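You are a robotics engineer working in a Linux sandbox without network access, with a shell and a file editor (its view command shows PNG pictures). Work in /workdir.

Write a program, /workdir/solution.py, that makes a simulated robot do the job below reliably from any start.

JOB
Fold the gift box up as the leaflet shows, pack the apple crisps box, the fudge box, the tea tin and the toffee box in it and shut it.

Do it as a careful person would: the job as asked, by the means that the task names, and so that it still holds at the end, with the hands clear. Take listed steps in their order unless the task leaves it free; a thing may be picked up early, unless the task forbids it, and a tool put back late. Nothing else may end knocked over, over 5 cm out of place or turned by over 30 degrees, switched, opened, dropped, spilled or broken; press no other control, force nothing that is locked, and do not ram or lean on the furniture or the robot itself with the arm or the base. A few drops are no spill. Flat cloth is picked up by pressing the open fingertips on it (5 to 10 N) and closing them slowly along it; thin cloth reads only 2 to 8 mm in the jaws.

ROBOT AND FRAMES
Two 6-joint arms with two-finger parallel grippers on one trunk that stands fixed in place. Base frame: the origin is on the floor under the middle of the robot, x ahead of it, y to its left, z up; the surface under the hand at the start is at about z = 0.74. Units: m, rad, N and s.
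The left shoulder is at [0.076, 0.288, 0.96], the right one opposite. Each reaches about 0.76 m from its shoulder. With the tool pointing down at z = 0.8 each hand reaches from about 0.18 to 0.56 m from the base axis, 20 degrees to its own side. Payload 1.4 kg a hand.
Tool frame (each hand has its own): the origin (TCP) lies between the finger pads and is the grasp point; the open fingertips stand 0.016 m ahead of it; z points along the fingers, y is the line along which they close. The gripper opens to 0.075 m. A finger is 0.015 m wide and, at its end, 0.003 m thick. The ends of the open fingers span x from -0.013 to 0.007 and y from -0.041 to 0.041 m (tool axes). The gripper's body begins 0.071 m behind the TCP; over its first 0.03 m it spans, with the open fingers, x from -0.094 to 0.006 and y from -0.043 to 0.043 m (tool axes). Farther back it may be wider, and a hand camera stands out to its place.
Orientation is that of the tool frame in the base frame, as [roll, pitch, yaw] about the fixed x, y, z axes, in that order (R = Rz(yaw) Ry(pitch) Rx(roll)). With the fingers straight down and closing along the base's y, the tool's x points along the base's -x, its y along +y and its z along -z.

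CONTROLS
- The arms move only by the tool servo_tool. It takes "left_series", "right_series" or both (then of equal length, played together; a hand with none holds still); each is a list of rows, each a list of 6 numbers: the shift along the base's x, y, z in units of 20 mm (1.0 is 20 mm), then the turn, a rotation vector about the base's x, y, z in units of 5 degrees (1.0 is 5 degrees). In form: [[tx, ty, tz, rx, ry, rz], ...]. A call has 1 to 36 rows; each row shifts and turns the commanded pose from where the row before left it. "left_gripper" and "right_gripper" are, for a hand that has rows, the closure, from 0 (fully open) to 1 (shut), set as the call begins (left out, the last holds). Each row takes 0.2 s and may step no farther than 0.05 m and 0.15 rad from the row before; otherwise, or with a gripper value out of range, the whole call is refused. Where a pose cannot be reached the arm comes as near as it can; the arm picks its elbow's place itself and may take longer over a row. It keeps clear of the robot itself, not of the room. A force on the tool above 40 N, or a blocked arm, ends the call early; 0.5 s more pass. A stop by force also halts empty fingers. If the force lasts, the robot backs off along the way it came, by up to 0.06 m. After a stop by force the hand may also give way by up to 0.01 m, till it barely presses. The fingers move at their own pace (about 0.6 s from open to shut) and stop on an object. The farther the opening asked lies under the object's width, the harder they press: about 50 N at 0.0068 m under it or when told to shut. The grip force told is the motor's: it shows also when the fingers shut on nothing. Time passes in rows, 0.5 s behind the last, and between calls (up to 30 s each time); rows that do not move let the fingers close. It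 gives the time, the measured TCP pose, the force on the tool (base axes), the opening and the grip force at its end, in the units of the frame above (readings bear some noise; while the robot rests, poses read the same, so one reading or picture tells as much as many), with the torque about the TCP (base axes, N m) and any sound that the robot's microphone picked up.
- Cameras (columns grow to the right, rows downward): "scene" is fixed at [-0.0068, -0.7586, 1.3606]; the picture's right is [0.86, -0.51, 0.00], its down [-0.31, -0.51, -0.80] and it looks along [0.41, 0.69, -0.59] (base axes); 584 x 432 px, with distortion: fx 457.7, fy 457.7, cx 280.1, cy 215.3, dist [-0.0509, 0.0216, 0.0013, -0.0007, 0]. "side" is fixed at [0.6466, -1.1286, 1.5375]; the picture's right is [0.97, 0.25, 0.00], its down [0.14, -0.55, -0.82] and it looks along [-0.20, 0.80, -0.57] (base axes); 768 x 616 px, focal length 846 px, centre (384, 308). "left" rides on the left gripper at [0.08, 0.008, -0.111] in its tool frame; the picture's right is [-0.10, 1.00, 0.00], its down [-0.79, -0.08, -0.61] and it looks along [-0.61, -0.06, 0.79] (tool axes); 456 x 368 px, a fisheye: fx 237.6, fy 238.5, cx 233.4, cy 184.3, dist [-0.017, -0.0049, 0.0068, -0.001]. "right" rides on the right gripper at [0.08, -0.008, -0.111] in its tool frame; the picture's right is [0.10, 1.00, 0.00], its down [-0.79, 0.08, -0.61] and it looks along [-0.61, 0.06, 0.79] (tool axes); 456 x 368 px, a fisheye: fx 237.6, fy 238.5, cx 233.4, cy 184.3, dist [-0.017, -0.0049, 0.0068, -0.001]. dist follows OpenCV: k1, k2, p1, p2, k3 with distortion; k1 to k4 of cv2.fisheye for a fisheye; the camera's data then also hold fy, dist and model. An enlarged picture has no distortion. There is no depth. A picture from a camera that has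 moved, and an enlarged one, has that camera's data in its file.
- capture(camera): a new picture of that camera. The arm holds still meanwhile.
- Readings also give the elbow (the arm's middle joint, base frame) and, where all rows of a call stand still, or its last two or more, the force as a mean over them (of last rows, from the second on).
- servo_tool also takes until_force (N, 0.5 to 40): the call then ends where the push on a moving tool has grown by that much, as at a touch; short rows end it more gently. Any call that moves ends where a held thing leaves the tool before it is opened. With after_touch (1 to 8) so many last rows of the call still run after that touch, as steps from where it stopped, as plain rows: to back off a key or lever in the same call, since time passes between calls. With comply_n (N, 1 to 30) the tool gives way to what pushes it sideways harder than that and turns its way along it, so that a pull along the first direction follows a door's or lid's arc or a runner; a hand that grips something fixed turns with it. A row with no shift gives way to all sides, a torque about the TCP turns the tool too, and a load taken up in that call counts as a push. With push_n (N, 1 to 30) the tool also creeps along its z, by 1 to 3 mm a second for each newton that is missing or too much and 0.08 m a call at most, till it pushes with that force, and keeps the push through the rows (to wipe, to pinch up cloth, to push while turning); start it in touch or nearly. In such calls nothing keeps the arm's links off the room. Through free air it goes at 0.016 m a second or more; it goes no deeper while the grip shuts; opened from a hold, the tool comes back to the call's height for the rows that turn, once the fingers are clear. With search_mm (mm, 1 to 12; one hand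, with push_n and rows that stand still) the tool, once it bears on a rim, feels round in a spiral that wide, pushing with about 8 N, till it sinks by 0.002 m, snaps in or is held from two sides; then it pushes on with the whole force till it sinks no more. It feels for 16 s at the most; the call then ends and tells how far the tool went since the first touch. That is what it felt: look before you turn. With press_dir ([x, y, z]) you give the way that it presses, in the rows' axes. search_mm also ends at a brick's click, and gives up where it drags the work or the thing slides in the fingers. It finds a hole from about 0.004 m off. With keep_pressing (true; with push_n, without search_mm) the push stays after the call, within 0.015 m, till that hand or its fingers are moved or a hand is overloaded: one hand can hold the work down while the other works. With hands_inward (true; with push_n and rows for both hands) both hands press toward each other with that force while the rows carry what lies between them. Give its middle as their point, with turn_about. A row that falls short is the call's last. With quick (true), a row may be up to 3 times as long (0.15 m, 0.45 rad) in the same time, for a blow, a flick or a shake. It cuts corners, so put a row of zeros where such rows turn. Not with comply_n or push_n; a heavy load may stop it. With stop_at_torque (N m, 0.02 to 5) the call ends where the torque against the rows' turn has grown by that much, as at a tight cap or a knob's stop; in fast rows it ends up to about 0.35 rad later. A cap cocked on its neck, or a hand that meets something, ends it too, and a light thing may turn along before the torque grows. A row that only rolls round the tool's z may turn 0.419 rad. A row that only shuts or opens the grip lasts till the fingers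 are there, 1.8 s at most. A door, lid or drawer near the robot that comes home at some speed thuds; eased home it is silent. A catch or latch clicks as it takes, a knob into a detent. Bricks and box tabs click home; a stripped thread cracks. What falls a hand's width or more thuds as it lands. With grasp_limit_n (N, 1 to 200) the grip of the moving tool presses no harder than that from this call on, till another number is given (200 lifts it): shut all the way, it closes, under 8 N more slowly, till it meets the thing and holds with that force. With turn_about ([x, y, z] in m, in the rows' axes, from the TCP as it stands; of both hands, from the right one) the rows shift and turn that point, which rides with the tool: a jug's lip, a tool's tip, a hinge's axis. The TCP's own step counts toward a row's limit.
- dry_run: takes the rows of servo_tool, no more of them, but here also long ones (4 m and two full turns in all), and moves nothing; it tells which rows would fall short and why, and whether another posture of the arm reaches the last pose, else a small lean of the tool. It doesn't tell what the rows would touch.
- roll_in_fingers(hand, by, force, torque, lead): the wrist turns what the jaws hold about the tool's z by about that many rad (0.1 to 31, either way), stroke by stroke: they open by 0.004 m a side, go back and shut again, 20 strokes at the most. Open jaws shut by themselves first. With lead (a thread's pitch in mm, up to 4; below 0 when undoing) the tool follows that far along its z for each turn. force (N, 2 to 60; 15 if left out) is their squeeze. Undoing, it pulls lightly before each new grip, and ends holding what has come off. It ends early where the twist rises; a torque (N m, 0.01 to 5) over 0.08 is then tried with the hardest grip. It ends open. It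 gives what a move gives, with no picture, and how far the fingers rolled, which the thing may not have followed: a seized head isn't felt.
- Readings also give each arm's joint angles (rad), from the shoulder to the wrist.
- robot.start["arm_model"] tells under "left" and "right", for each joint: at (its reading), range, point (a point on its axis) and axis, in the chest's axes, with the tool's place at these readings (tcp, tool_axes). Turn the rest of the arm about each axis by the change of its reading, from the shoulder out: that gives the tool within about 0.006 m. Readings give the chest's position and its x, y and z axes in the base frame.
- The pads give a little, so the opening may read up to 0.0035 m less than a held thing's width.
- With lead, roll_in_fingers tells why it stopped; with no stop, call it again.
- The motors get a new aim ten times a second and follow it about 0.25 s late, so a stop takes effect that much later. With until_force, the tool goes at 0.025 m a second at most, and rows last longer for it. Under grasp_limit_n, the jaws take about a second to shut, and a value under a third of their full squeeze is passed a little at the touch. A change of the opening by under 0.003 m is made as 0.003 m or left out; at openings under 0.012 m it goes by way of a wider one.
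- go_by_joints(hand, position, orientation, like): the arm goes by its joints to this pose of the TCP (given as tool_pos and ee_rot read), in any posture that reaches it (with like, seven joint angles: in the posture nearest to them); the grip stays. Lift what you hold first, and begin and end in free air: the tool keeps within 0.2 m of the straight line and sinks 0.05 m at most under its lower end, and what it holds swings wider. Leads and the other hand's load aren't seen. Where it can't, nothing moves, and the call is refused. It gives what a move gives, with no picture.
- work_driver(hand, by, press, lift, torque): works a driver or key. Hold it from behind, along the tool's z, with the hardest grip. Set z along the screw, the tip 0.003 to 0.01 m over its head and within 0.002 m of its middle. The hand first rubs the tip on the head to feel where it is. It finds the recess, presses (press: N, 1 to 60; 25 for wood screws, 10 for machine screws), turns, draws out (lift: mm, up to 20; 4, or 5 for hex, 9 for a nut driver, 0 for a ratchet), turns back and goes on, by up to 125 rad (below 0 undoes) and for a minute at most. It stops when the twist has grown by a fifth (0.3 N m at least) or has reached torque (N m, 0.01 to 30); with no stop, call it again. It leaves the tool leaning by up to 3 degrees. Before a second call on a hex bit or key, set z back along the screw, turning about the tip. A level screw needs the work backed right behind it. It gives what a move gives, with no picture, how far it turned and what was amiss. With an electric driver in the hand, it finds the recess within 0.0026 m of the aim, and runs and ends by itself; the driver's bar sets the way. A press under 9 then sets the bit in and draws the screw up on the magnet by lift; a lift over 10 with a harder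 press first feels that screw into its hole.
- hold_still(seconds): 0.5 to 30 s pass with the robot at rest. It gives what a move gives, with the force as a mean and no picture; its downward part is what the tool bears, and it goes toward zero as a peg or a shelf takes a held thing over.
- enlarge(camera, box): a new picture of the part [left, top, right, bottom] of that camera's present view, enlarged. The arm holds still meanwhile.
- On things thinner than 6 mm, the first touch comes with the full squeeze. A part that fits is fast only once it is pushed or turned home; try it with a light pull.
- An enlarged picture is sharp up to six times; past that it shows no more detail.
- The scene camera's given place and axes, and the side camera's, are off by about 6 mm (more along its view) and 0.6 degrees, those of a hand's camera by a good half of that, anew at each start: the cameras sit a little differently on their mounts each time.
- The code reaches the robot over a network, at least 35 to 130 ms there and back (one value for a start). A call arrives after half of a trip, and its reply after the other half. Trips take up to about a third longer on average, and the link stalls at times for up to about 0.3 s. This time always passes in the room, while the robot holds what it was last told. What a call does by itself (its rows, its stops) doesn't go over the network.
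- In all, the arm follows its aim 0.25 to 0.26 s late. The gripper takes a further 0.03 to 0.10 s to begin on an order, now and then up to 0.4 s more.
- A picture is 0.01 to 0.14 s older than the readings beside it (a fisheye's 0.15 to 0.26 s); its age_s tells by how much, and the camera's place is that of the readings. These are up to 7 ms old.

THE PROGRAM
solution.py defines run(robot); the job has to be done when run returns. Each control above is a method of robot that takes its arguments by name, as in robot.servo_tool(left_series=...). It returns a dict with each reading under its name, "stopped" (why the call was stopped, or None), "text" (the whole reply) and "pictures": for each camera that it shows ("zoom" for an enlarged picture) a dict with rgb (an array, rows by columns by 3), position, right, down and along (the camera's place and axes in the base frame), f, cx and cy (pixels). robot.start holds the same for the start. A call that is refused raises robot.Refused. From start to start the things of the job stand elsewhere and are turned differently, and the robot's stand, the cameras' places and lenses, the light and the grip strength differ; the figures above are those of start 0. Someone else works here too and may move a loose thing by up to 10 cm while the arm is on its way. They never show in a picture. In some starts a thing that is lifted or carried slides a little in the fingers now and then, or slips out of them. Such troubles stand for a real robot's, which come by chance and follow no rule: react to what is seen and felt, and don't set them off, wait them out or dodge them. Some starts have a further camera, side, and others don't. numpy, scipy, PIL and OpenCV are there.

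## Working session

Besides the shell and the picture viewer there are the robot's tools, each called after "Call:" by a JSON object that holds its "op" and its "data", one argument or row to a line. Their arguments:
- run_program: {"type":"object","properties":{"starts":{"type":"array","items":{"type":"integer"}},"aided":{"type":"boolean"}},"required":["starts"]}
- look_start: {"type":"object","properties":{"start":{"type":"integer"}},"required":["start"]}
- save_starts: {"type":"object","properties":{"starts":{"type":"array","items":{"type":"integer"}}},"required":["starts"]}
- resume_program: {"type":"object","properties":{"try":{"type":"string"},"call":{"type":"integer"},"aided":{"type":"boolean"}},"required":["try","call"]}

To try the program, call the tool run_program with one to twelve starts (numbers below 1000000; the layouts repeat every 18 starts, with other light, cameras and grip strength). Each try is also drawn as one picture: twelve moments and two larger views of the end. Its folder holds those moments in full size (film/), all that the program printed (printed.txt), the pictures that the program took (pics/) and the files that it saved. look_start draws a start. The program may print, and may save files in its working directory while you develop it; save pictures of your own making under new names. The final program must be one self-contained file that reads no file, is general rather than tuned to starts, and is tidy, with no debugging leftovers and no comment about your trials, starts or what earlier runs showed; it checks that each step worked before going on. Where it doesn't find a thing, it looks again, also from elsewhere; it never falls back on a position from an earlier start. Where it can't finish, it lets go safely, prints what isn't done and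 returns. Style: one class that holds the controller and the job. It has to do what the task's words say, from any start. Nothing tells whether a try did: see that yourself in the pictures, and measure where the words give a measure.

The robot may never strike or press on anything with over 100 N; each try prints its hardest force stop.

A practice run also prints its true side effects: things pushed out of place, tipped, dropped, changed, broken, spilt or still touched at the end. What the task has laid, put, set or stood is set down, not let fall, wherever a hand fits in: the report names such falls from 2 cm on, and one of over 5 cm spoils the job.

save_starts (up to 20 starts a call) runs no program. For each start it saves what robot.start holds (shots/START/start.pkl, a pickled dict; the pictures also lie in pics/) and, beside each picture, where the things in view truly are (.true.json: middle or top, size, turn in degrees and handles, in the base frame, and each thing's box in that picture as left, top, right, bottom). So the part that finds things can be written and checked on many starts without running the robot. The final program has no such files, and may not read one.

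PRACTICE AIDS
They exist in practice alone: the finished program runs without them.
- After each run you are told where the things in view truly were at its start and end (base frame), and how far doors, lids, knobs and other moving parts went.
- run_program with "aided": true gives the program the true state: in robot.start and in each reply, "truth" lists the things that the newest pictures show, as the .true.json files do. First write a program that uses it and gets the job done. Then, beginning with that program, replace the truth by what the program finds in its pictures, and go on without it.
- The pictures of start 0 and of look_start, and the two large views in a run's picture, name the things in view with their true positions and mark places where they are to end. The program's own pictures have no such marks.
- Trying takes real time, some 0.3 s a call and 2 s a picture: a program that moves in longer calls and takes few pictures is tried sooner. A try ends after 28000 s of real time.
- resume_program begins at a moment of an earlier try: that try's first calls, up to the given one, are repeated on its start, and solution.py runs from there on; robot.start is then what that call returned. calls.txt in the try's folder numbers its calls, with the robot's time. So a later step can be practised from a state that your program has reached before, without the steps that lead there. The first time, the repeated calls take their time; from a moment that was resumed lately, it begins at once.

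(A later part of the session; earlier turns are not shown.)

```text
truly, at the end (base frame, m): gift box middle [0.415, -0.011, 0.742], turned -89.0 degrees; apple crisps box middle [0.294, 0.441, 0.755], turned -54.0 degrees; gift box inside top [0.419, -0.011, 0.743], turned -89.0 degrees; fudge box middle [0.402, 0.439, 0.753], turned 122.0 degrees; tea tin middle [0.304, -0.429, 0.756], turned -120.0 degrees; toffee box middle [0.402, -0.476, 0.752], turned 55.0 degrees; gift box left outer wall middle [0.414, 0.092, 0.773], turned to 90.0 degrees (shut 90.0, open 0.0); gift box left inner wall middle [0.414, 0.086, 0.774], turned to 98.5 degrees (shut 90.0, open 0.0); gift box left front ear middle [0.38, 0.089, 0.772], turned to 89.6 degrees (shut 90.0, open 0.0); gift box left wall top middle [0.414, 0.089, 0.805], turned to 82.0 degrees (shut 90.0, open 0.0); gift box left back ear middle [0.448, 0.089, 0.772], turned to 89.6 degrees (shut 90.0, open 0.0); gift box front wall middle [0.353, -0.012, 0.773], turned to 90.2 degrees (shut 90.0, open 0.0); gift box left lid wing middle [0.478, 0.105, 0.865], turned to -1.3 degrees (shut 90.0, open 0.0); gift box back wall middle [0.477, -0.01, 0.773], turned to 89.5 degrees (shut 90.0, open 0.0); gift box right lid wing middle [0.481, -0.126, 0.865], turned to -1.4 degrees (shut 90.0, open 0.0); gift box lid middle [0.479, -0.01, 0.864], turned to -1.4 degrees (shut 90.0, open 0.0)
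truly, parts that move: gift box right back ear turns from 90 (shut) to 0 (open) degrees: 0 at the start, 0 to 172 on the way, 89.5 at the end; gift box right outer wall turns from 90 (shut) to 0 (open) degrees: 0 at the start, 0 to 90.4 on the way, 89.6 at the end; gift box right wall top turns from 90 (shut) to 0 (open) degrees: 0 at the start, 0 to 100.4 on the way, 89.3 at the end; gift box right inner wall turns from 90 (shut) to 0 (open) degrees: 0 at the start, -1.3 to 109.2 on the way, 90.1 at the end; gift box right lid wing turns from 90 (shut) to 0 (open) degrees: 0 at the start, -1.5 to 0 on the way, -1.4 at the end; gift box back wall turns from 90 (shut) to 0 (open) degrees: -0 at the start, -0 to 92.2 on the way, 89.5 at the end; gift box left back ear turns from 90 (shut) to 0 (open) degrees: 0 at the start, 0 to 172 on the way, 89.6 at the end; gift box left outer wall turns from 90 (shut) to 0 (open) degrees: 0 at the start, 0 to 90.4 on the way, 90 at the end
-99.   21.3] F [ 1.4  2.2 -0.1] gap 9.4
7.9
  [793] squeezed: row=90 riw=91 low=90 liw=98 lfe=90 rbe=90 lwt=82 rwt=89 rfe=90 lbe=90 | err -0 1 0.3 tilt 0 gaps 8.5 9.1
    at r tip [ 22.4 -99.4  22.5] F [ 0.4  0.3 -0.1] gap 9.1
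19.1
  [802] squeezed: row=90 riw=91 low=90 liw=98 lfe=90 rbe=90 lwt=82 rwt=89 rfe=90 lbe=90 | err -0 1 0.3 tilt 0 gaps 8.5 8.9
    at r tip [ 22.8 -99.2  22.5] F [-0.5  1.2  0.1] gap 8.9
29.7
  [812] latched 0: row=90 riw=91 low=90 liw=98 lfe=90 rbe=90 rwt=88 lwt=82 rfe=90 lbe=90 | err -0 1 0.3 tilt 0 gaps 8.5 29.9
  [816] fit r n 308 420 -12 0.3 moved 0 0 0.2  | err 0.1 0.4 0.0 low=90 liw=98 lfe=90 lwt=82 lbe=90 fw=90 bw=90
  [820] funnel: low=90 liw=98 lfe=90 lwt=82 rwt=88 lbe=90 row=90 riw=91 rbe=90 rfe=90 | err 0 1 0.0 tilt 0 gaps 8.5 57.8
  [824] outer up: low=90 liw=99 rwt=88 lfe=90 lwt=82 riw=91 lbe=90 row=90 rbe=90 rfe=90 | err 0 1 0.0 tilt 0 gaps 8.5 42.0
  [829] rolled: low=90 liw=99 riw=91 row=90 lfe=90 rbe=90 rwt=88 lwt=82 lbe=90 rfe=90 | err 0 1 0.0 tilt 0 gaps 8.5 31.9
  [831] squeezed: row=90 riw=92 low=90 liw=99 lfe=90 rbe=90 rwt=88 lwt=82 rfe=90 lbe=90 | err 0 1 0.0 tilt 0 gaps 8.5 8.9
    at r tip [ 20.5 -99.7  22.2] F [ 1.1  0.1 -0.1] gap 8.9
29.4
  [837] squeezed: row=90 riw=92 low=90 liw=99 lfe=90 rbe=90 lwt=82 rwt=89 rfe=90 lbe=90 | err 1 1 0.0 tilt 0 gaps 8.5 8.9
    at r tip [ 21.9 -99.4  22. ] F [-0.1  1.7 -0.2] gap 8.9
29.1
  [846] squeezed: row=90 riw=92 low=90 liw=99 lfe=90 rbe=90 lwt=82 rwt=88 rfe=90 lbe=90 | err 1 1 0.0 tilt 0 gaps 8.5 9.1
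    at r tip [ 21.9 -99.6  22. ] F [1.  0.2 1.4] gap 9.1
19.3
  [855] squeezed: row=90 riw=90 low=90 liw=98 lfe=90 rbe=90 lwt=82 rwt=90 rfe=90 lbe=90 | err 0 2 0.0 tilt 0 gaps 8.5 9.4
    at r tip [ 23.5 -99.1  21.2] F [ 0.4  1.4 -0.2] gap 9.4
7.1
  [865] latched 0: row=90 low=90 liw=98 riw=90 lfe=90 rbe=90 lwt=82 rwt=89 rfe=90 lbe=90 | err 0 2 0.0 tilt 0 gaps 8.5 30.4
  [869] fit r n 318 421 -10 0.3 moved 1 0 -0.0  | err -0.3 1.1 0.1 low=90 liw=98 lfe=90 lwt=82 lbe=90 fw=90 bw=90
Traceback (most recent call last):
  File "solution.py", line 1619, in go
    getattr(s, name)(*args)
    ~~~~~~~~~~~~~~~~^^^^^^^
  File "solution.py", line 1291, in roll_sides
    self.close_side(second)
    ~~~~~~~~~~~~~~~^^^^^^^^
  File "solution.py", line 1263, in close_side
    raise RuntimeError('the tabs of a side wall did not click')
RuntimeError: the tabs of a side wall did not click

  [870] failed: low=90 liw=98 lfe=90 lwt=82 lbe=90 fw=90 bw=90 | err -0 1 0.1 tilt 0 gaps 8.5 75.0

start 14: the program ran to its end; ended at 1137 s after 694 calls; force stops 0; side effects: none; picture: runs/092_start14/film.png
truly, at the start (base frame, m): gift box middle [0.27, 0.069, 0.741], turned -103.0 degrees; apple crisps box middle [0.262, 0.368, 0.755], turned -131.0 degrees; gift box inside top [0.274, 0.068, 0.743], turned -103.0 degrees; fudge box middle [0.443, 0.32, 0.753], turned -89.0 degrees; tea tin middle [0.549, -0.224, 0.756], turned -18.0 degrees; toffee box middle [0.375, -0.272, 0.752], turned -99.0 degrees; gift box right back ear middle [0.331, -0.075, 0.741], turned to 0.0 degrees (shut 90.0, open 0.0); gift box left wall top middle [0.308, 0.235, 0.741], turned to 0.0 degrees (shut 90.0, open 0.0); gift box left outer wall middle [0.3, 0.201, 0.741], turned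 to 0.0 degrees (shut 90.0, open 0.0); gift box left inner wall middle [0.315, 0.268, 0.741], turned to 0.0 degrees (shut 90.0, open 0.0); gift box right outer wall middle [0.24, -0.062, 0.741], turned to 0.0 degrees (shut 90.0, open 0.0); gift box left back ear middle [0.388, 0.173, 0.741], turned to 0.0 degrees (shut 90.0, open 0.0); gift box right wall top middle [0.232, -0.096, 0.741], turned to 0.0 degrees (shut 90.0, open 0.0); gift box right lid wing middle [0.425, -0.084, 0.741], turned to 0.0 degrees (shut 90.0, open 0.0); gift box left front ear middle [0.209, 0.214, 0.741], turned to -0.0 degrees (shut 90.0, open 0.0); gift box right inner wall middle [0.225, -0.13, 0.741], turned to 0.0 degrees (shut 90.0, open 0.0)
truly, at the end (base frame, m): gift box middle [0.434, 0.007, 0.741], turned -90.0 degrees; apple crisps box middle [0.47, 0.051, 0.758], turned 89.0 degrees; gift box inside top [0.438, 0.007, 0.743], turned -90.0 degrees; fudge box middle [0.47, -0.027, 0.756], turned -91.0 degrees; tea tin middle [0.416, -0.037, 0.759], turned -90.0 degrees; toffee box middle [0.416, 0.041, 0.755], turned -92.0 degrees; gift box right wall top middle [0.434, -0.093, 0.805], turned to 81.4 degrees (shut 90.0, open 0.0); gift box left wall top middle [0.434, 0.107, 0.804], turned to 94.2 degrees (shut 90.0, open 0.0); gift box right front ear middle [0.4, -0.093, 0.772], turned to 89.5 degrees (shut 90.0, open 0.0); gift box left front ear middle [0.4, 0.107, 0.772], turned to 89.5 degrees (shut 90.0, open 0.0); gift box right outer wall middle [0.434, -0.097, 0.773], turned to 89.6 degrees (shut 90.0, open 0.0); gift box left outer wall middle [0.434, 0.11, 0.773], turned to 89.6 degrees (shut 90.0, open 0.0); gift box right inner wall middle [0.434, -0.09,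 0.775], turned to 97.9 degrees (shut 90.0, open 0.0); gift box left inner wall middle [0.434, 0.103, 0.773], turned to 85.1 degrees (shut 90.0, open 0.0); gift box left lid wing middle [0.434, 0.099, 0.779], turned to 89.0 degrees (shut 90.0, open 0.0); gift box right back ear middle [0.468, -0.093, 0.771], turned to 89.6 degrees (shut 90.0, open 0.0)
truly, parts that move: gift box right back ear turns from 90 (shut) to 0 (open) degrees: 0 at the start, 0 to 172 on the way, 89.6 at the end; gift box left wall top turns from 90 (shut) to 0 (open) degrees: 0 at the start, 0 to 107.2 on the way, 94.2 at the end; gift box left outer wall turns from 90 (shut) to 0 (open) degrees: 0 at the start, 0 to 90.3 on the way, 89.6 at the end; gift box left inner wall turns from 90 (shut) to 0 (open) degrees: 0 at the start, -1.5 to 110.4 on the way, 85.1 at the end; gift box right outer wall turns from 90 (shut) to 0 (open) degrees: 0 at the start, 0 to 90.4 on the way, 89.6 at the end; gift box left back ear turns from 90 (shut) to 0 (open) degrees: 0 at the start, 0 to 172 on the way, 89.6 at the end; gift box right wall top turns from 90 (shut) to 0 (open) degrees: 0 at the start, 0 to 110.8 on the way, 81.4 at the end; gift box right lid wing turns from 90 (shut) to 0 (open) degrees: 0 at the start, -1.5 to 93.2 on the way, 89 at the end
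0 gaps 74.5 43.7
  [602] set down: fw=89 riw=98 rfe=90 row=90 rwt=81 rbe=90 bw=90 liw=99 lfe=90 | err -3 -0 0.8 tilt 0 gaps 74.5 43.7
    down r tip [-22.7 -42.4  22.4] F [0.6 0.5 1.2] gap 43.7
  [607] fit r n 191 401 7 -1.2 moved -7 0 0.8  | err 0.1 -0.2 -0.0 rwt=81 rfe=90 riw=98 row=90 fw=89 rbe=90 bw=90
  seen tea tin 0.23601705
  [610] packed: rwt=81 rfe=90 riw=98 row=90 fw=89 rbe=90 bw=90 | err 0 -0 -0.0 tilt 0 gaps 74.5 74.9
  [614] sight toffee box misfit 0.018 [ 300. -445.   55.] true [0.299, -0.437, 0.752] -124.0 0 gaps 74.5 74.9
  [617] sight toffee box misfit 0.014 [ 301. -444.   55.] true [0.299, -0.437, 0.752] -124.0 0 gaps 74.5 74.9
  [623] sight toffee box misfit 0.018 [ 300. -444.   55.] true [0.299, -0.436, 0.752] -124.0 0 gaps 74.5 39.9
  [631] set down: fw=89 liw=99 lfe=90 low=90 lwt=80 lbe=90 bw=90 riw=98 rfe=90 | err -1 -0 -0.0 tilt 0 gaps 74.5 39.9
    down r tip [-21.   35.2  16.4] F [0.6 0.8 1.6] gap 39.9
  [636] fit r n 210 399 6 -0.5 moved -2 -1 0.7  | err -1.5 0.4 0.3 rwt=81 rfe=90 riw=98 row=90 fw=89 rbe=90 bw=90
  seen toffee box 0.40397504
  [639] packed: rwt=81 rfe=90 riw=98 row=90 fw=89 rbe=90 bw=90 | err -1 0 0.3 tilt 0 gaps 74.5 74.9
== pack_items  call 640  t=1045
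  [644] fit l n 682 398 4 -1.6 moved -1 -3 -1.1 lid=-0(0) | err -0.3 3.2 1.4 lwt=80 lbe=90 rwt=81 low=90 liw=99 row=90
  [652] fit r n 586 400 10 -0.5 moved 2 7 1.1 lid=1(0) | err -2.5 -3.3 0.3 lwt=80 lbe=90 low=90 liw=99 lfe=90 bw=90
  [659] wings: llw=93 rlw=93 lwt=80 rwt=81 lfe=90 rfe=90 liw=99 riw=98 low=90 row=90 | err -3 1 -0.2 tilt 0 gaps 2.1 2.1
  [665] fit r n 262 433 2 -0.2 moved -2 2 -0.2 lid=50(0) | err -0.5 -1.3 0.0 llw=93 lwt=80 lfe=90 liw=99 low=90 lbe=90 fw=89 lid=49 tf=-5 bw=91
  [672] propped: lfe=90 lwt=80 llw=88 liw=99 low=90 lbe=90 rlw=88 lid=48 fw=89 | err 1 -3 0.0 tilt 0 gaps 0.0 64.0
  !! call 676 servo_tool stopped in row 3 (right hand): the held thing left the tool; the commanded pose is now the measured one []
  [680] flap: lfe=90 llw=88 lwt=94 rlw=88 tf=117 low=90 liw=86 rwt=81 lid=53 lbe=90 | err 3 -2 0.0 tilt 0 gaps 0.0 37.4
  [684] carried: tf=110 rlw=89 rwt=81 rfe=90 lid=76 riw=98 fw=90 row=90 lwt=94 lfe=90 | err 3 -1 0.0 tilt 0 gaps 0.0 36.4
  [689] shut: lwt=94 lfe=90 low=90 rwt=81 llw=89 liw=85 lid=91 rfe=90 rlw=89 lbe=90 | err 3 -1 0.0 tilt 0 gaps 0.0 59.8
  [693] fit r n 440 435 3 -0.3 moved 3 1 -0.1 lid=88(0) | err -0.1 -2.0 0.1 rwt=81 row=90 riw=98 rlw=89 rfe=90 rbe=90 lid=91 tf=89 fw=89 bw=91
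== shut_lid  call 694  t=1137

start 16: the program ran to its end; ended at 769 s after 429 calls; force stops 2, the hardest at 47 N; side effects: gift box is still touched; gift box left back ear is still touched; picture: runs/092_start16/film.png
truly, at the start (base frame, m): gift box middle [0.248, 0.049, 0.741], turned -69.0 degrees; apple crisps box middle [0.44, 0.392, 0.755], turned 29.0 degrees; gift box inside top [0.252, 0.051, 0.743], turned -69.0 degrees; fudge box middle [0.281, 0.407, 0.753], turned 106.0 degrees; tea tin middle [0.544, -0.263, 0.756], turned 13.0 degrees; toffee box middle [0.259, -0.307, 0.752], turned -44.0 degrees; gift box left lid wing middle [0.379, 0.224, 0.741], turned to 0.0 degrees (shut 90.0, open 0.0); gift box left back ear middle [0.287, 0.201, 0.741], turned to 0.0 degrees (shut 90.0, open 0.0); gift box lid middle [0.42, 0.116, 0.741], turned to -0.0 degrees (shut 90.0, open 0.0); gift box back wall middle [0.335, 0.083, 0.741], turned to -0.0 degrees (shut 90.0, open 0.0); gift box left outer wall middle [0.199, 0.175, 0.741], turned to 0.0 degrees (shut 90.0, open 0.0); gift box left wall top middle [0.186, 0.207, 0.741], turned to 0.0 degrees (shut 90.0, open 0.0); gift box tuck flap middle [0.502, 0.148, 0.741], turned to -0.0 degrees (shut 90.0, open 0.0); gift box left inner wall middle [0.174, 0.239, 0.741], turned to 0.0 degrees (shut 90.0, open 0.0); gift box right lid wing middle [0.463, 0.009, 0.741], turned to 0.0 degrees (shut 90.0, open 0.0); gift box left front ear middle [0.116, 0.135, 0.741], turned to -0.0 degrees (shut 90.0, open 0.0)
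truly, at the end (base frame, m): gift box middle [0.343, -0.065, 0.741], turned -107.0 degrees; apple crisps box middle [0.364, 0.47, 0.755], turned -55.0 degrees; gift box inside top [0.347, -0.066, 0.743], turned -107.0 degrees; fudge box middle [0.467, 0.443, 0.753], turned -56.0 degrees; tea tin middle [0.405, -0.446, 0.756], turned 53.0 degrees; toffee box middle [0.302, -0.444, 0.752], turned 55.0 degrees; gift box left outer wall middle [0.382, 0.065, 0.742], turned to 0.3 degrees (shut 90.0, open 0.0); gift box left front ear middle [0.303, 0.076, 0.77], turned to -32.2 degrees (shut 90.0, open 0.0); gift box left back ear middle [0.443, 0.021, 0.78], turned to 67.6 degrees (shut 90.0, open 0.0); gift box left wall top middle [0.392, 0.098, 0.742], turned to -0.0 degrees (shut 90.0, open 0.0); gift box front wall middle [0.282, -0.046, 0.773], turned to 85.5 degrees (shut 90.0, open 0.0); gift box back wall middle [0.426, -0.09, 0.76], turned to 36.0 degrees (shut 90.0, open 0.0); gift box left inner wall middle [0.402, 0.131, 0.742], turned to 0.0 degrees (shut 90.0, open 0.0); gift box right front ear middle [0.27, -0.163, 0.773], turned to 55.6 degrees (shut 90.0, open 0.0); gift box left lid wing middle [0.531, -0.001, 0.814], turned to 0.0 degrees (shut 90.0, open 0.0); gift box right outer wall middle [0.304, -0.194, 0.741], turned to -0.0 degrees (shut 90.0, open 0.0)
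truly, parts that move: gift box left lid wing turns from 90 (shut) to 0 (open) degrees: 0 at the start, 0 to 0 on the way, 0 at the end; gift box left back ear turns from 90 (shut) to 0 (open) degrees: 0 at the start, 0 to 172 on the way, 67.6 at the end; gift box lid turns from 90 (shut) to 0 (open) degrees: -0 at the start, -0.4 to 0.1 on the way, -0.4 at the end; gift box back wall turns from 90 (shut) to 0 (open) degrees: -0 at the start, -0.2 to 92.1 on the way, 36 at the end; gift box left outer wall turns from 90 (shut) to 0 (open) degrees: 0 at the start, 0 to 1.2 on the way, 0.3 at the end; gift box left wall top turns from 90 (shut) to 0 (open) degrees: 0 at the start, 0 to 0 on the way, -0 at the end; gift box tuck flap turns from 90 (shut) to 0 (open) degrees: -0 at the start, -0 to -0 on the way, 0 at the end; gift box left inner wall turns from 90 (shut) to 0 (open) degrees: 0 at the start, 0 to 0 on the way, 0 at the end
ront_wall  call 388  t=693
  [397] fit rsl n 206 334 -55 -13.6 moved 1 0 -3.0  | err 6.3 -5.3 -0.1 lfe=-32 lbe=68 fw=85 rfe=-32 bw=29
  !! call 398 servo_tool None ["right hand out of reach, approached as far as the arm can: row 2 (row 2: the arm would meet the robot's body; short by 0.005 m and 0.017 rad)"]
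  !! call 399 servo_tool stopped in row 14 (right hand): the arm was blocked; the commanded pose is now the measured one []
  [403] tucked: rfe=-33 lfe=-32 fw=93 lbe=67 bw=35 | err 5 -5 -2.1 tilt 0 gaps 0.0 2.5
  [411] fit rsl n 262 334 -56 -16.3 moved 0 -2 -2.7  | err 5.1 -3.6 0.6 lfe=-32 lbe=67 fw=85 rfe=-33 bw=35
  !! call 412 servo_tool stopped in row 4 (right hand): the arm was blocked (arm near the robot's body); the commanded pose is now the measured one ["right hand out of reach, approached as far as the arm can: row 3 (row 3: the arm would meet the robot's body; short by 0.003 m and 0.017 rad)"]
  [417] tucked: rfe=95 lfe=-32 lbe=67 fw=80 bw=36 | err 6 -4 0.6 tilt 0 gaps 0.0 0.0
  [421] fit r n 125 335 -65 -16.9 moved 1 -9 -0.6  | err 4.6 5.0 0.1 lfe=-32 lbe=67 fw=86 bw=36 rfe=56
  !! call 422 servo_tool stopped in row 3 (right hand): the arm was blocked (arm near the robot's body); the commanded pose is now the measured one ["right hand out of reach, approached as far as the arm can: row 2 (row 2: the arm would meet the robot's body; short by 0.004 m and 0.017 rad)"]
  !! call 424 servo_tool None ["right hand out of reach, approached as far as the arm can: row 2 (row 2: the arm would meet the robot's body; short by 0.014 m and 0.105 rad)"]
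  !! call 425 servo_tool None ["right hand out of reach, approached as far as the arm can: row 2 (row 2: the arm would meet the robot's body; short by 0.004 m and 0.087 rad)"]
  !! call 426 servo_tool None ["right hand out of reach, approached as far as the arm can: row 2 (row 2: the arm would meet the robot's body; short by 0.011 m and 0.017 rad)"]
  [427] tucked: lfe=-32 lbe=68 fw=86 rfe=56 bw=36 | err 5 4 0.1 tilt 0 gaps 0.0 0.0
Traceback (most recent call last):
  File "solution.py", line 1619, in go
    getattr(s, name)(*args)
    ~~~~~~~~~~~~~~~~^^^^^^^
  File "solution.py", line 1077, in front_ears
    self.tuck_front_ear(hand)
    ~~~~~~~~~~~~~~~~~~~^^^^^^
  File "solution.py", line 1070, in tuck_front_ear
    raise RuntimeError('a front ear could not be folded in')
RuntimeError: a front ear could not be folded in

  [429] failed: lfe=-32 lbe=68 fw=86 bw=36 rfe=56 | err 5 4 0.1 tilt 0 gaps 0.0 34.0
```

```bash
cd /workdir; wc -l src/*.py; ls runs | tail -20; cat src/p0_head.py src/p1_arm.py
```

```text
  122 src/dev_base.py
    0 src/dev_more.py
  152 src/p0_head.py
  247 src/p1_arm.py
  239 src/p2_vision.py
   79 src/p3_survey.py
   88 src/p4_items.py
  273 src/p5_walls.py
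  216 src/p6_sides.py
  171 src/p7_pack.py
   38 src/p8_run.py
 1625 total
089_start16
090_start0
090_start1
090_start10
090_start12
090_start3
090_start5
091_start5
092_start0
092_start12
092_start14
092_start16
092_start2
092_start3
092_start4
092_start5
092_start6
092_start7
092_start8
092_start9
"""Fold a die-cut gift box, pack four items in it and shut it.

Lengths are in mm, forces in N, moments in N m and angles in degrees (joint angles in rad).
The world frame is the robot's base frame with z = 0 on the table. The box frame has its origin in
the middle of the box's floor, u toward the lid, v to the left and z up. A pose is a pair: the point
between the fingertips and the rotation matrix of the tool.
"""
import itertools

import cv2
import numpy as np
from scipy.ndimage import map_coordinates
from scipy.optimize import least_squares
from scipy.spatial.transform import Rotation

X, Y, Z = np.eye(3)
SIDE = {'left': 1, 'right': -1}
OTHER = {'left': 'right', 'right': 'left'}

# The robot. Points of the hand are given in the tool's axes, from between the fingertips.
TABLE = np.array([0, 0, 740.0])
TCP_TO_TIP = 16.0
FULL_GAP = 75.0
SHOULDER = {hand: np.array([60, 300.0 * side, 220]) for hand, side in SIDE.items()}
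UPPER_ARM, FOREARM, WRIST_LINK = 264.0, 252.3, 74.0
WRIST = np.array([-44.4, 0, -182.0])
PALM_EDGE = np.array([6, 0, -83.0])
HULL = np.array([[x, y * side, z] for side in (-1, 1) for x, y, z in
                 ((102, 26, -116), (102, 26, -156), (-95, 62, -76), (7, 62, -76), (0, 40, 0))])
JOINT_LOW = np.array([-2.58, -1.535, 0.0, -1.294, -1.535, -2.059])
JOINT_HIGH = np.array([2.58, 2.059, 2.81, 1.776, 1.535, 2.059])
JOINT_STIFFNESS = np.array([80, 80, 80, 10, 10, 10.0])
# Expected size of an arm's errors: joint zeros, base shift and turn, camera shift and turn.
ARM_ERRORS = np.array([0.02, 0.02, 0.02, 0.05, 0.05, 0.05, 12, 12, 6, 0.01, 0.01, 0.01,
                       2.5, 2.5, 2.5, 0.007, 0.007, 0.007])
SCENE_ERRORS = np.array([6, 6, 6, 0.008, 0.008, 0.008])
# From where the left hand looks at the blank to calibrate itself: the angles of tilt(), height, and u aimed at.
CALIBRATION_POSES = (
    (55, -20, 30, 100, 40), (45, 5, 10, 150, 60), (20, -25, 35, 160, 90), (0, -30, -10, 160, 120),
    (0, 5, 0, 100, 40), (-20, 0, 50, 120, 40), (-40, -40, 10, 120, 130), (-60, 12, 28, 100, 20),
    (-70, -15, 0, 170, 80), (-85, 10, 45, 100, 20), (-95, -35, 30, 150, 110), (-110, -10, 10, 110, 40),
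)

# The blank's left half: name -> (parent, point of the crease, axis that folds it up, outline).
CARD = 3.0
PANELS = {
    'floor': (None, None, None, [(-61.5, 0), (-61.5, 103), (61.5, 103), (61.5, 0)]),
    'front': ('floor', (-61.5, 0), Y, [(-113.5, 0), (-116.5, 7), (-123.5, 10), (-123.5, 100), (-61.5, 100),
                                       (-61.5, 0)]),
    'back': ('floor', (61.5, 0), -Y, [(61.5, 0), (61.5, 100), (124.7, 100), (124.7, 0)]),
    'lid': ('back', (124.7, 0), -Y, [(124.7, 0), (124.7, 92.5), (244.1, 92.5), (244.1, 0)]),
    'flap': ('lid', (244.1, 0), -Y, [(244.1, 0), (244.1, 87), (280, 87), (294, 81), (300, 67), (300, 0)]),
    'wing': ('lid', (0, 92.5), X, [(127, 92.5), (130, 104), (138, 118), (155, 133), (178, 146), (218, 146),
                                   (235.5, 92.5)]),
    'front ear': ('front', (0, 100), X, [(-121.5, 100), (-120, 133), (-105.5, 156.5), (-68, 156.5), (-65, 153),
                                         (-65, 100)]),
    'back ear': ('back', (0, 100), X, [(121.5, 100), (120, 133), (105.5, 156.5), (68, 156.5), (65, 153),
                                       (65, 100)]),
    'outer': ('floor', (0, 103), X, [(-62.5, 103), (-62.5, 166.3), (62.5, 166.3), (62.5, 103)]),
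    'ridge': ('outer', (0, 166.3), X, [(-58, 166.3), (-58, 173.1), (58, 173.1), (58, 166.3)]),
    'inner': ('ridge', (0, 173.1), X, [(-58, 173.1), (-55.7, 233.5), (-44, 233.5), (-42, 237), (-22, 237),
                                       (-20, 233.5), (20, 233.5), (22, 237), (42, 237), (44, 233.5),
                                       (55.7, 233.5), (58, 173.1)]),
}
ACROSS = ('floor', 'front', 'back', 'lid', 'flap')
FRONT_CREASE = np.array([-61.5, 0, 1.5])
BACK_CREASE = np.array([61.5, 0, 1.5])
LID_CREASE = np.array([61.5, 0, 64.7])
SIDE_CREASE = np.array([103, 1.5])
EAR_CREASE, EAR_LENGTH, WALL_HEIGHT, LID_LENGTH = 100.0, 57.0, 63.3, 119.4
# Where the box is brought to, so that both hands reach its side walls: x, y and heading.
WORKPLACE = np.array([415.0, 0, 0])

# In packing order: name -> (length, width and height; range of hue in degrees; least saturation).
ITEMS = {
    'apple crisps box': ((70, 44, 30), (72, 118), 0.2),
    'fudge box': ((68, 42, 26), (325, 362), 0.15),
    'tea tin': ((62, 44, 32), (202, 232), 0.23),
    'toffee box': ((66, 40, 24), (14, 29), 0.4),
}
ITEM_SQUEEZE = 8
CUBE = np.array([[x, y, z] for x in (-0.5, 0.5) for y in (-0.5, 0.5) for z in (0, 1)])


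def sin(angle):
    return np.sin(np.radians(angle))


def cos(angle):
    return np.cos(np.radians(angle))


def arc(angle):
    """The unit vector of a plane at this angle."""
    return np.array([cos(angle), sin(angle)])


def unit(vector):
    return np.asarray(vector, float) / np.linalg.norm(vector)


def spin(vector):
    """The matrix of a rotation vector in rad."""
    x, y, z = vector
    size = np.sqrt(x * x + y * y + z * z) + 1e-12
    cross = np.array([[0, -z, y], [z, 0, -x], [-y, x, 0]]) / size
    return np.eye(3) + np.sin(size) * cross + (1 - np.cos(size)) * cross @ cross


def turn(axis, angle):
    return spin(np.radians(angle) * np.asarray(axis, float))


def between(first, second):
    """The rotation vector that leads from one orientation to another."""
    return Rotation.from_matrix(second @ first.T).as_rotvec()


def tilt(body=0, back=0, left=0):
    """Fingers down, the gripper's body toward that bearing, the top leant toward +u and then toward +v."""
    return turn(X, -left) @ turn(Y, back) @ turn(Z, body) @ np.diag([-1.0, 1, -1])


def fingertip(orientation, toward, gap):
    """The tip of the finger that lies toward a direction, as a point of the hand."""
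    return Y * np.sign(orientation[:, 1] @ toward) * gap / 2


def shifted(pose, shift):
    return pose[0] + shift, pose[1]


def backed(pose, distance):
    """The pose drawn back along the fingers."""
    return pose[0] - pose[1][:, 2] * distance, pose[1]


def rim_points():
    """Points round each half panel: its number, the point, the edge's direction, and whether it is straight there."""
    points = []
    for half, (*_, outline) in enumerate(2 * list(PANELS.values())):
        corners = np.c_[outline, np.zeros(len(outline))]
        for start, end in zip(corners, np.roll(corners, -1, axis=0)):
            length = np.linalg.norm(end - start)
            points += [(half, start + unit(end - start) * way, unit(end - start), 2 < way < length - 2)
                       for way in np.arange(0, length, 4)]
    return [np.array(column) for column in zip(*points)]


RIM_HALF, RIM, RIM_ALONG, RIM_STRAIGHT = rim_points()


class GiftBoxJob:
    """The controller of the two arms and the job that it does."""

    def __init__(self, robot):
        self.robot = robot
        self.reply = robot.start
        self.errors = {hand: np.zeros(18) for hand in SIDE}
        self.scene_error = np.zeros(6)
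        self.command = {hand: self.reading(hand) for hand in SIDE}
        self.adrift = set(SIDE)
        self.heard = ''
        self.box = np.zeros(3)
        self.first_place = np.zeros(3)
        self.folds = {}
        self.items = {}
        self.ears = {}
        self.anchor = None

    # ---------------------------------------------------------------- kinematics

    @staticmethod
    def links(hand, joints):
        """The joints' places and axes, and the pose of the tool."""
        heading = spin(Z * joints[0])
        shoulder = SHOULDER[hand] + heading[:, 0] * 20
        elbow = shoulder + heading @ spin(Y * joints[1])[:, 2] * UPPER_ARM
        pitch = elbow + heading @ spin(Y * joints[1:3].sum())[:, 2] * FOREARM
        pitched = heading @ spin(Y * joints[1:4].sum())
        wrist = pitch + pitched[:, 2] * WRIST_LINK
        tool = pitched @ spin(X * joints[4]) @ spin(Z * joints[5])
        places = np.array([SHOULDER[hand], shoulder, elbow, pitch, wrist, wrist])
        axes = np.array([Z, heading[:, 1], heading[:, 1], heading[:, 1], pitched[:, 0], tool[:, 2]])
        return places, axes, (wrist - tool @ WRIST, tool)

    @staticmethod
    def solve(hand, pose):
        """The joint angles of a pose, and by how much the arm could stretch farther."""
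        wrist = pose[0] + pose[1] @ WRIST - SHOULDER[hand]
        heading = np.arctan2(wrist[1], wrist[0])
        tool = spin(-Z * heading) @ pose[1]
        yaw = -np.arcsin(np.clip(tool[1, 2], -1, 1))
        pitch = np.arctan2(tool[0, 2], tool[2, 2]) % (2 * np.pi)
        rest = (spin(Y * pitch) @ spin(X * yaw)).T @ tool
        out = np.hypot(*wrist[:2]) - 20 - WRIST_LINK * np.sin(pitch)
        up = wrist[2] - WRIST_LINK * np.cos(pitch)
        bend = (out ** 2 + up ** 2 - UPPER_ARM ** 2 - FOREARM ** 2) / (2 * UPPER_ARM * FOREARM)
        elbow = np.arccos(np.clip(bend, -1, 1))
        shoulder = np.arctan2(out, up) - np.arctan2(FOREARM * np.sin(elbow), UPPER_ARM + FOREARM * np.cos(elbow))
        joints = [heading, shoulder, elbow, pitch - shoulder - elbow, yaw, np.arctan2(rest[1, 0], rest[0, 0])]
        return np.array(joints), UPPER_ARM + FOREARM - np.hypot(out, up)

    def truly(self, hand, reading, errors=None):
        """Where the tool is when the motors read this pose."""
        errors = self.errors[hand] if errors is None else errors
        tip, tool = self.links(hand, self.solve(hand, reading)[0] + errors[:6])[2]
        base = spin(errors[9:12])
        return SHOULDER[hand] + base @ (tip - SHOULDER[hand]) + errors[6:9], base @ tool

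    def motors(self, hand, pose):
        """What the motors read when the tool truly has this pose, and the stretch that is left."""
        errors = self.errors[hand]
        base = spin(errors[9:12]).T
        tip = SHOULDER[hand] + base @ (pose[0] - errors[6:9] - SHOULDER[hand])
        joints, stretch = self.solve(hand, (tip, base @ pose[1]))
        return joints - errors[:6], stretch

    def room(self, hand, pose):
        """Margins to the joints' ends, the full stretch and the robot's stand; below zero is too near."""
        joints, stretch = self.motors(hand, pose)
        tip, tool = self.links(hand, joints)[2]
        hull = tip + HULL @ tool.T
        plate = np.maximum(hull[:, 0] - 195, hull[:, 2] - 120)
        column = np.linalg.norm((hull - SHOULDER[hand])[:, :2], axis=1) - 85
        ends = np.r_[joints - JOINT_LOW, JOINT_HIGH - joints] - 0.04
        return np.r_[ends, (stretch - 5) / 150, plate / 150, column / 150]

    def reachable(self, hand, pose):
        """The pose, leant about the fingertips by as little as the arm needs."""
        tip, tool = pose
        for _ in range(30):
            margins = self.room(hand, (tip, tool))
            short = margins < 0
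            if not short.any():
                break
            slopes = np.array([(self.room(hand, (tip, spin(axis * 0.01) @ tool)) - margins)[short] / 0.01
                               for axis in (X, Y, Z)]).T
            lean = np.linalg.solve(slopes.T @ slopes + 0.02 * np.eye(3), slopes.T @ (0.004 - margins[short]))
            tool = spin(lean * min(1, 0.05 / (np.linalg.norm(lean) + 1e-9))) @ tool
        return tip, tool

    # ---------------------------------------------------------------- poses in the box's frame

    def axes(self):
        return turn(Z, self.box[2])

    def world(self, point):
        return np.r_[self.box[:2], 0] + self.axes() @ np.asarray(point, float)

    def local(self, point):
        return self.axes().T @ (point - np.r_[self.box[:2], 0])

    def at(self, point, orientation, part=(0, 0, 0)):
        """The pose that puts a part of the hand on a point of the box's frame."""
        tool = self.axes() @ orientation
        return self.world(point) - tool @ np.asarray(part, float), tool

    def hinged(self, pose, point, axis, angle):
        """The pose swung about a line of the box's frame."""
        centre, swing = self.world(point), turn(self.axes() @ axis, angle)
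        return centre + swing @ (pose[0] - centre), swing @ pose[1]

    def loaded(self, hand, pose, force, moment=(0, 0, 0), part=(0, 0, 0)):
        """The command at which the soft arm, held at the pose, exerts this force and moment."""
        pose = self.reachable(hand, pose)
        joints = self.solve(hand, pose)[0]
        places, axes, _ = self.links(hand, joints)
        levers = (pose[0] + pose[1] @ np.asarray(part, float) - places) / 1000
        torques = np.cross(axes, levers) @ self.axes() @ force + axes @ self.axes() @ moment
        return self.links(hand, joints + torques / JOINT_STIFFNESS)[2]

    def press(self, hand, point, orientation, force, part=(0, 0, 0), moment=(0, 0, 0)):
        return self.loaded(hand, self.at(point, orientation, part), force, moment, part)

    # ---------------------------------------------------------------- readings and moves

    def reading(self, hand):
        tool = Rotation.from_euler('xyz', self.reply[hand + '_ee_rot']).as_matrix()
        return np.array(self.reply[hand + '_tool_pos']) * 1000 - TABLE + tool[:, 2] * TCP_TO_TIP, tool

    def pose(self, hand):
        return self.truly(hand, self.reading(hand))

    def aim(self, hand):
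        return self.truly(hand, self.command[hand])

    def tip(self, hand, part=(0, 0, 0)):
        """Where a part of the hand is, in the box's frame."""
        tip, tool = self.pose(hand)
        return self.local(tip + tool @ np.asarray(part, float))

    def gap(self, hand):
        return self.reply[hand + '_opening'] * 1000

    def rows(self, ways, step):
        """The hands' ways, kept abreast, as poses of the motors that lie one row apart."""
        last = {hand: self.aim(hand) for hand in ways}
        rows = {hand: [] for hand in ways}
        for index in range(max(map(len, ways.values()))):
            goal = {hand: way[min(index, len(way) - 1)] for hand, way in ways.items()}
            goal = {hand: self.reachable(hand, pose) for hand, pose in goal.items()}
            swing = {hand: between(last[hand][1], goal[hand][1]) for hand in ways}
            count = max(max(np.linalg.norm(goal[hand][0] - last[hand][0]) / step,
                            np.linalg.norm(swing[hand]) / 0.12, 1) for hand in ways)
            for share in np.linspace(0, 1, int(np.ceil(count)) + 1)[1:]:
                for hand, (tip, tool) in last.items():
                    pose = tip + (goal[hand][0] - tip) * share, spin(swing[hand] * share) @ tool
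                    rows[hand].append(self.links(hand, self.motors(hand, pose)[0])[2])
            last = goal
        return rows

    def series(self, hand, poses):
        """Poses of the motors as rows of servo_tool."""
        chain = [backed(pose, TCP_TO_TIP) for pose in [self.command[hand]] + poses]
        return [np.r_[(b[0] - a[0]) / 20, np.degrees(between(a[1], b[1])) / 5].tolist()
                for a, b in zip(chain, chain[1:])]

    def play(self, ways, gaps=None, step=15, squeeze=None):
        """Move the hands together through their poses. Returns whether they went all the way."""
        rows = self.rows(ways, step)
        options = {hand + '_gripper': float(1 - gap / FULL_GAP) for hand, gap in (gaps or {}).items()}
        if squeeze:
            options['grasp_limit_n'] = squeeze
        self.heard = ''
        while any(rows.values()):
            before = dict(self.command)
            now = {hand: poses[:36] for hand, poses in rows.items()}
            options.update({hand + '_series': self.series(hand, poses) for hand, poses in now.items()})
            self.reply, options = self.robot.servo_tool(**options), {}
            self.heard += self.reply['text']
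            self.adrift |= {hand for hand in rows if hand + ' hand out of reach' in self.reply['text']}
            stop = self.reply['stopped']
            if not stop:
                self.command.update({hand: poses[-1] for hand, poses in now.items()})
                rows = {hand: poses[36:] for hand, poses in rows.items()}
                continue
            # A stop makes both commands the measured poses, so a hand that held still must press anew.
            self.command = {hand: self.reading(hand) for hand in SIDE}
            self.adrift.clear()
            rest = {hand: [self.truly(hand, before[hand])] for hand in SIDE if hand not in rows}
            if 'left the tool' not in stop:
                if rest:
                    self.play(rest)
                return False
            row = int(stop.split('row ')[1].split()[0])
            for hand, poses in rows.items():
                rest[hand] = [self.truly(hand, pose) for pose in poses[min(row, len(poses)) - 1:]]
            rows = self.rows(rest, step)
        return True

    def move(self, hand, way, gap=None, **options):
        return self.play({hand: way}, None if gap is None else {hand: gap}, **options)

    def grip(self, hand, gap, rows=3, **options):
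        self.move(hand, [self.aim(hand)] * rows, gap, **options)
        return self.gap(hand)

    def sweep(self, hand, start, goal):
        """A straight way for the fingertips along which the tool turns as the joints do."""
        start, goal = self.reachable(hand, start), self.reachable(hand, goal)
        first, last = self.solve(hand, start)[0], self.solve(hand, goal)[0]
        count = int(max(np.linalg.norm(goal[0] - start[0]) / 34, np.abs(last - first).max() / 0.115)) + 2
        return [(start[0] + (goal[0] - start[0]) * share, self.links(hand, first + (last - first) * share)[2][1])
                for share in np.linspace(0, 1, count)[1:-1]] + [goal]

    def travel(self, hand, *poses, gap=None):
        """Go through free air, with a short rest at each pose so that no corner is cut."""
        way, last = [], self.aim(hand)
        for pose in poses:
            way += self.sweep(hand, last, pose) + [pose]
            last = pose
        self.require(self.move(hand, way, gap, step=35), 'the %s hand met something on its way' % hand)
        if hand in self.adrift:
            self.realign(hand)

    def realign(self, hand):
        """Make the robot's commanded pose the one that is kept here again."""
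        tcp, tool = backed(self.command[hand], TCP_TO_TIP)
        try:
            self.reply = self.robot.go_by_joints(hand=hand, position=((tcp + TABLE) / 1000).tolist(),
                                                 orientation=Rotation.from_matrix(tool).as_euler('xyz').tolist())
        except self.robot.Refused:
            raise RuntimeError('the %s arm cannot get to where it has to work' % hand) from None
        self.adrift.discard(hand)

    def settle(self, hand, pose, gap=None):
        """Come to a pose in free air, and make up for what friction leaves of the way."""
        self.move(hand, [pose, pose], gap)
        for _ in range(2):
            miss = pose[0] - self.pose(hand)[0]
            if 1.5 < np.linalg.norm(miss) < 12:
                self.move(hand, [shifted(self.aim(hand), miss)])

    @staticmethod
    def require(condition, trouble):
        if not condition:
            raise RuntimeError(trouble)
```

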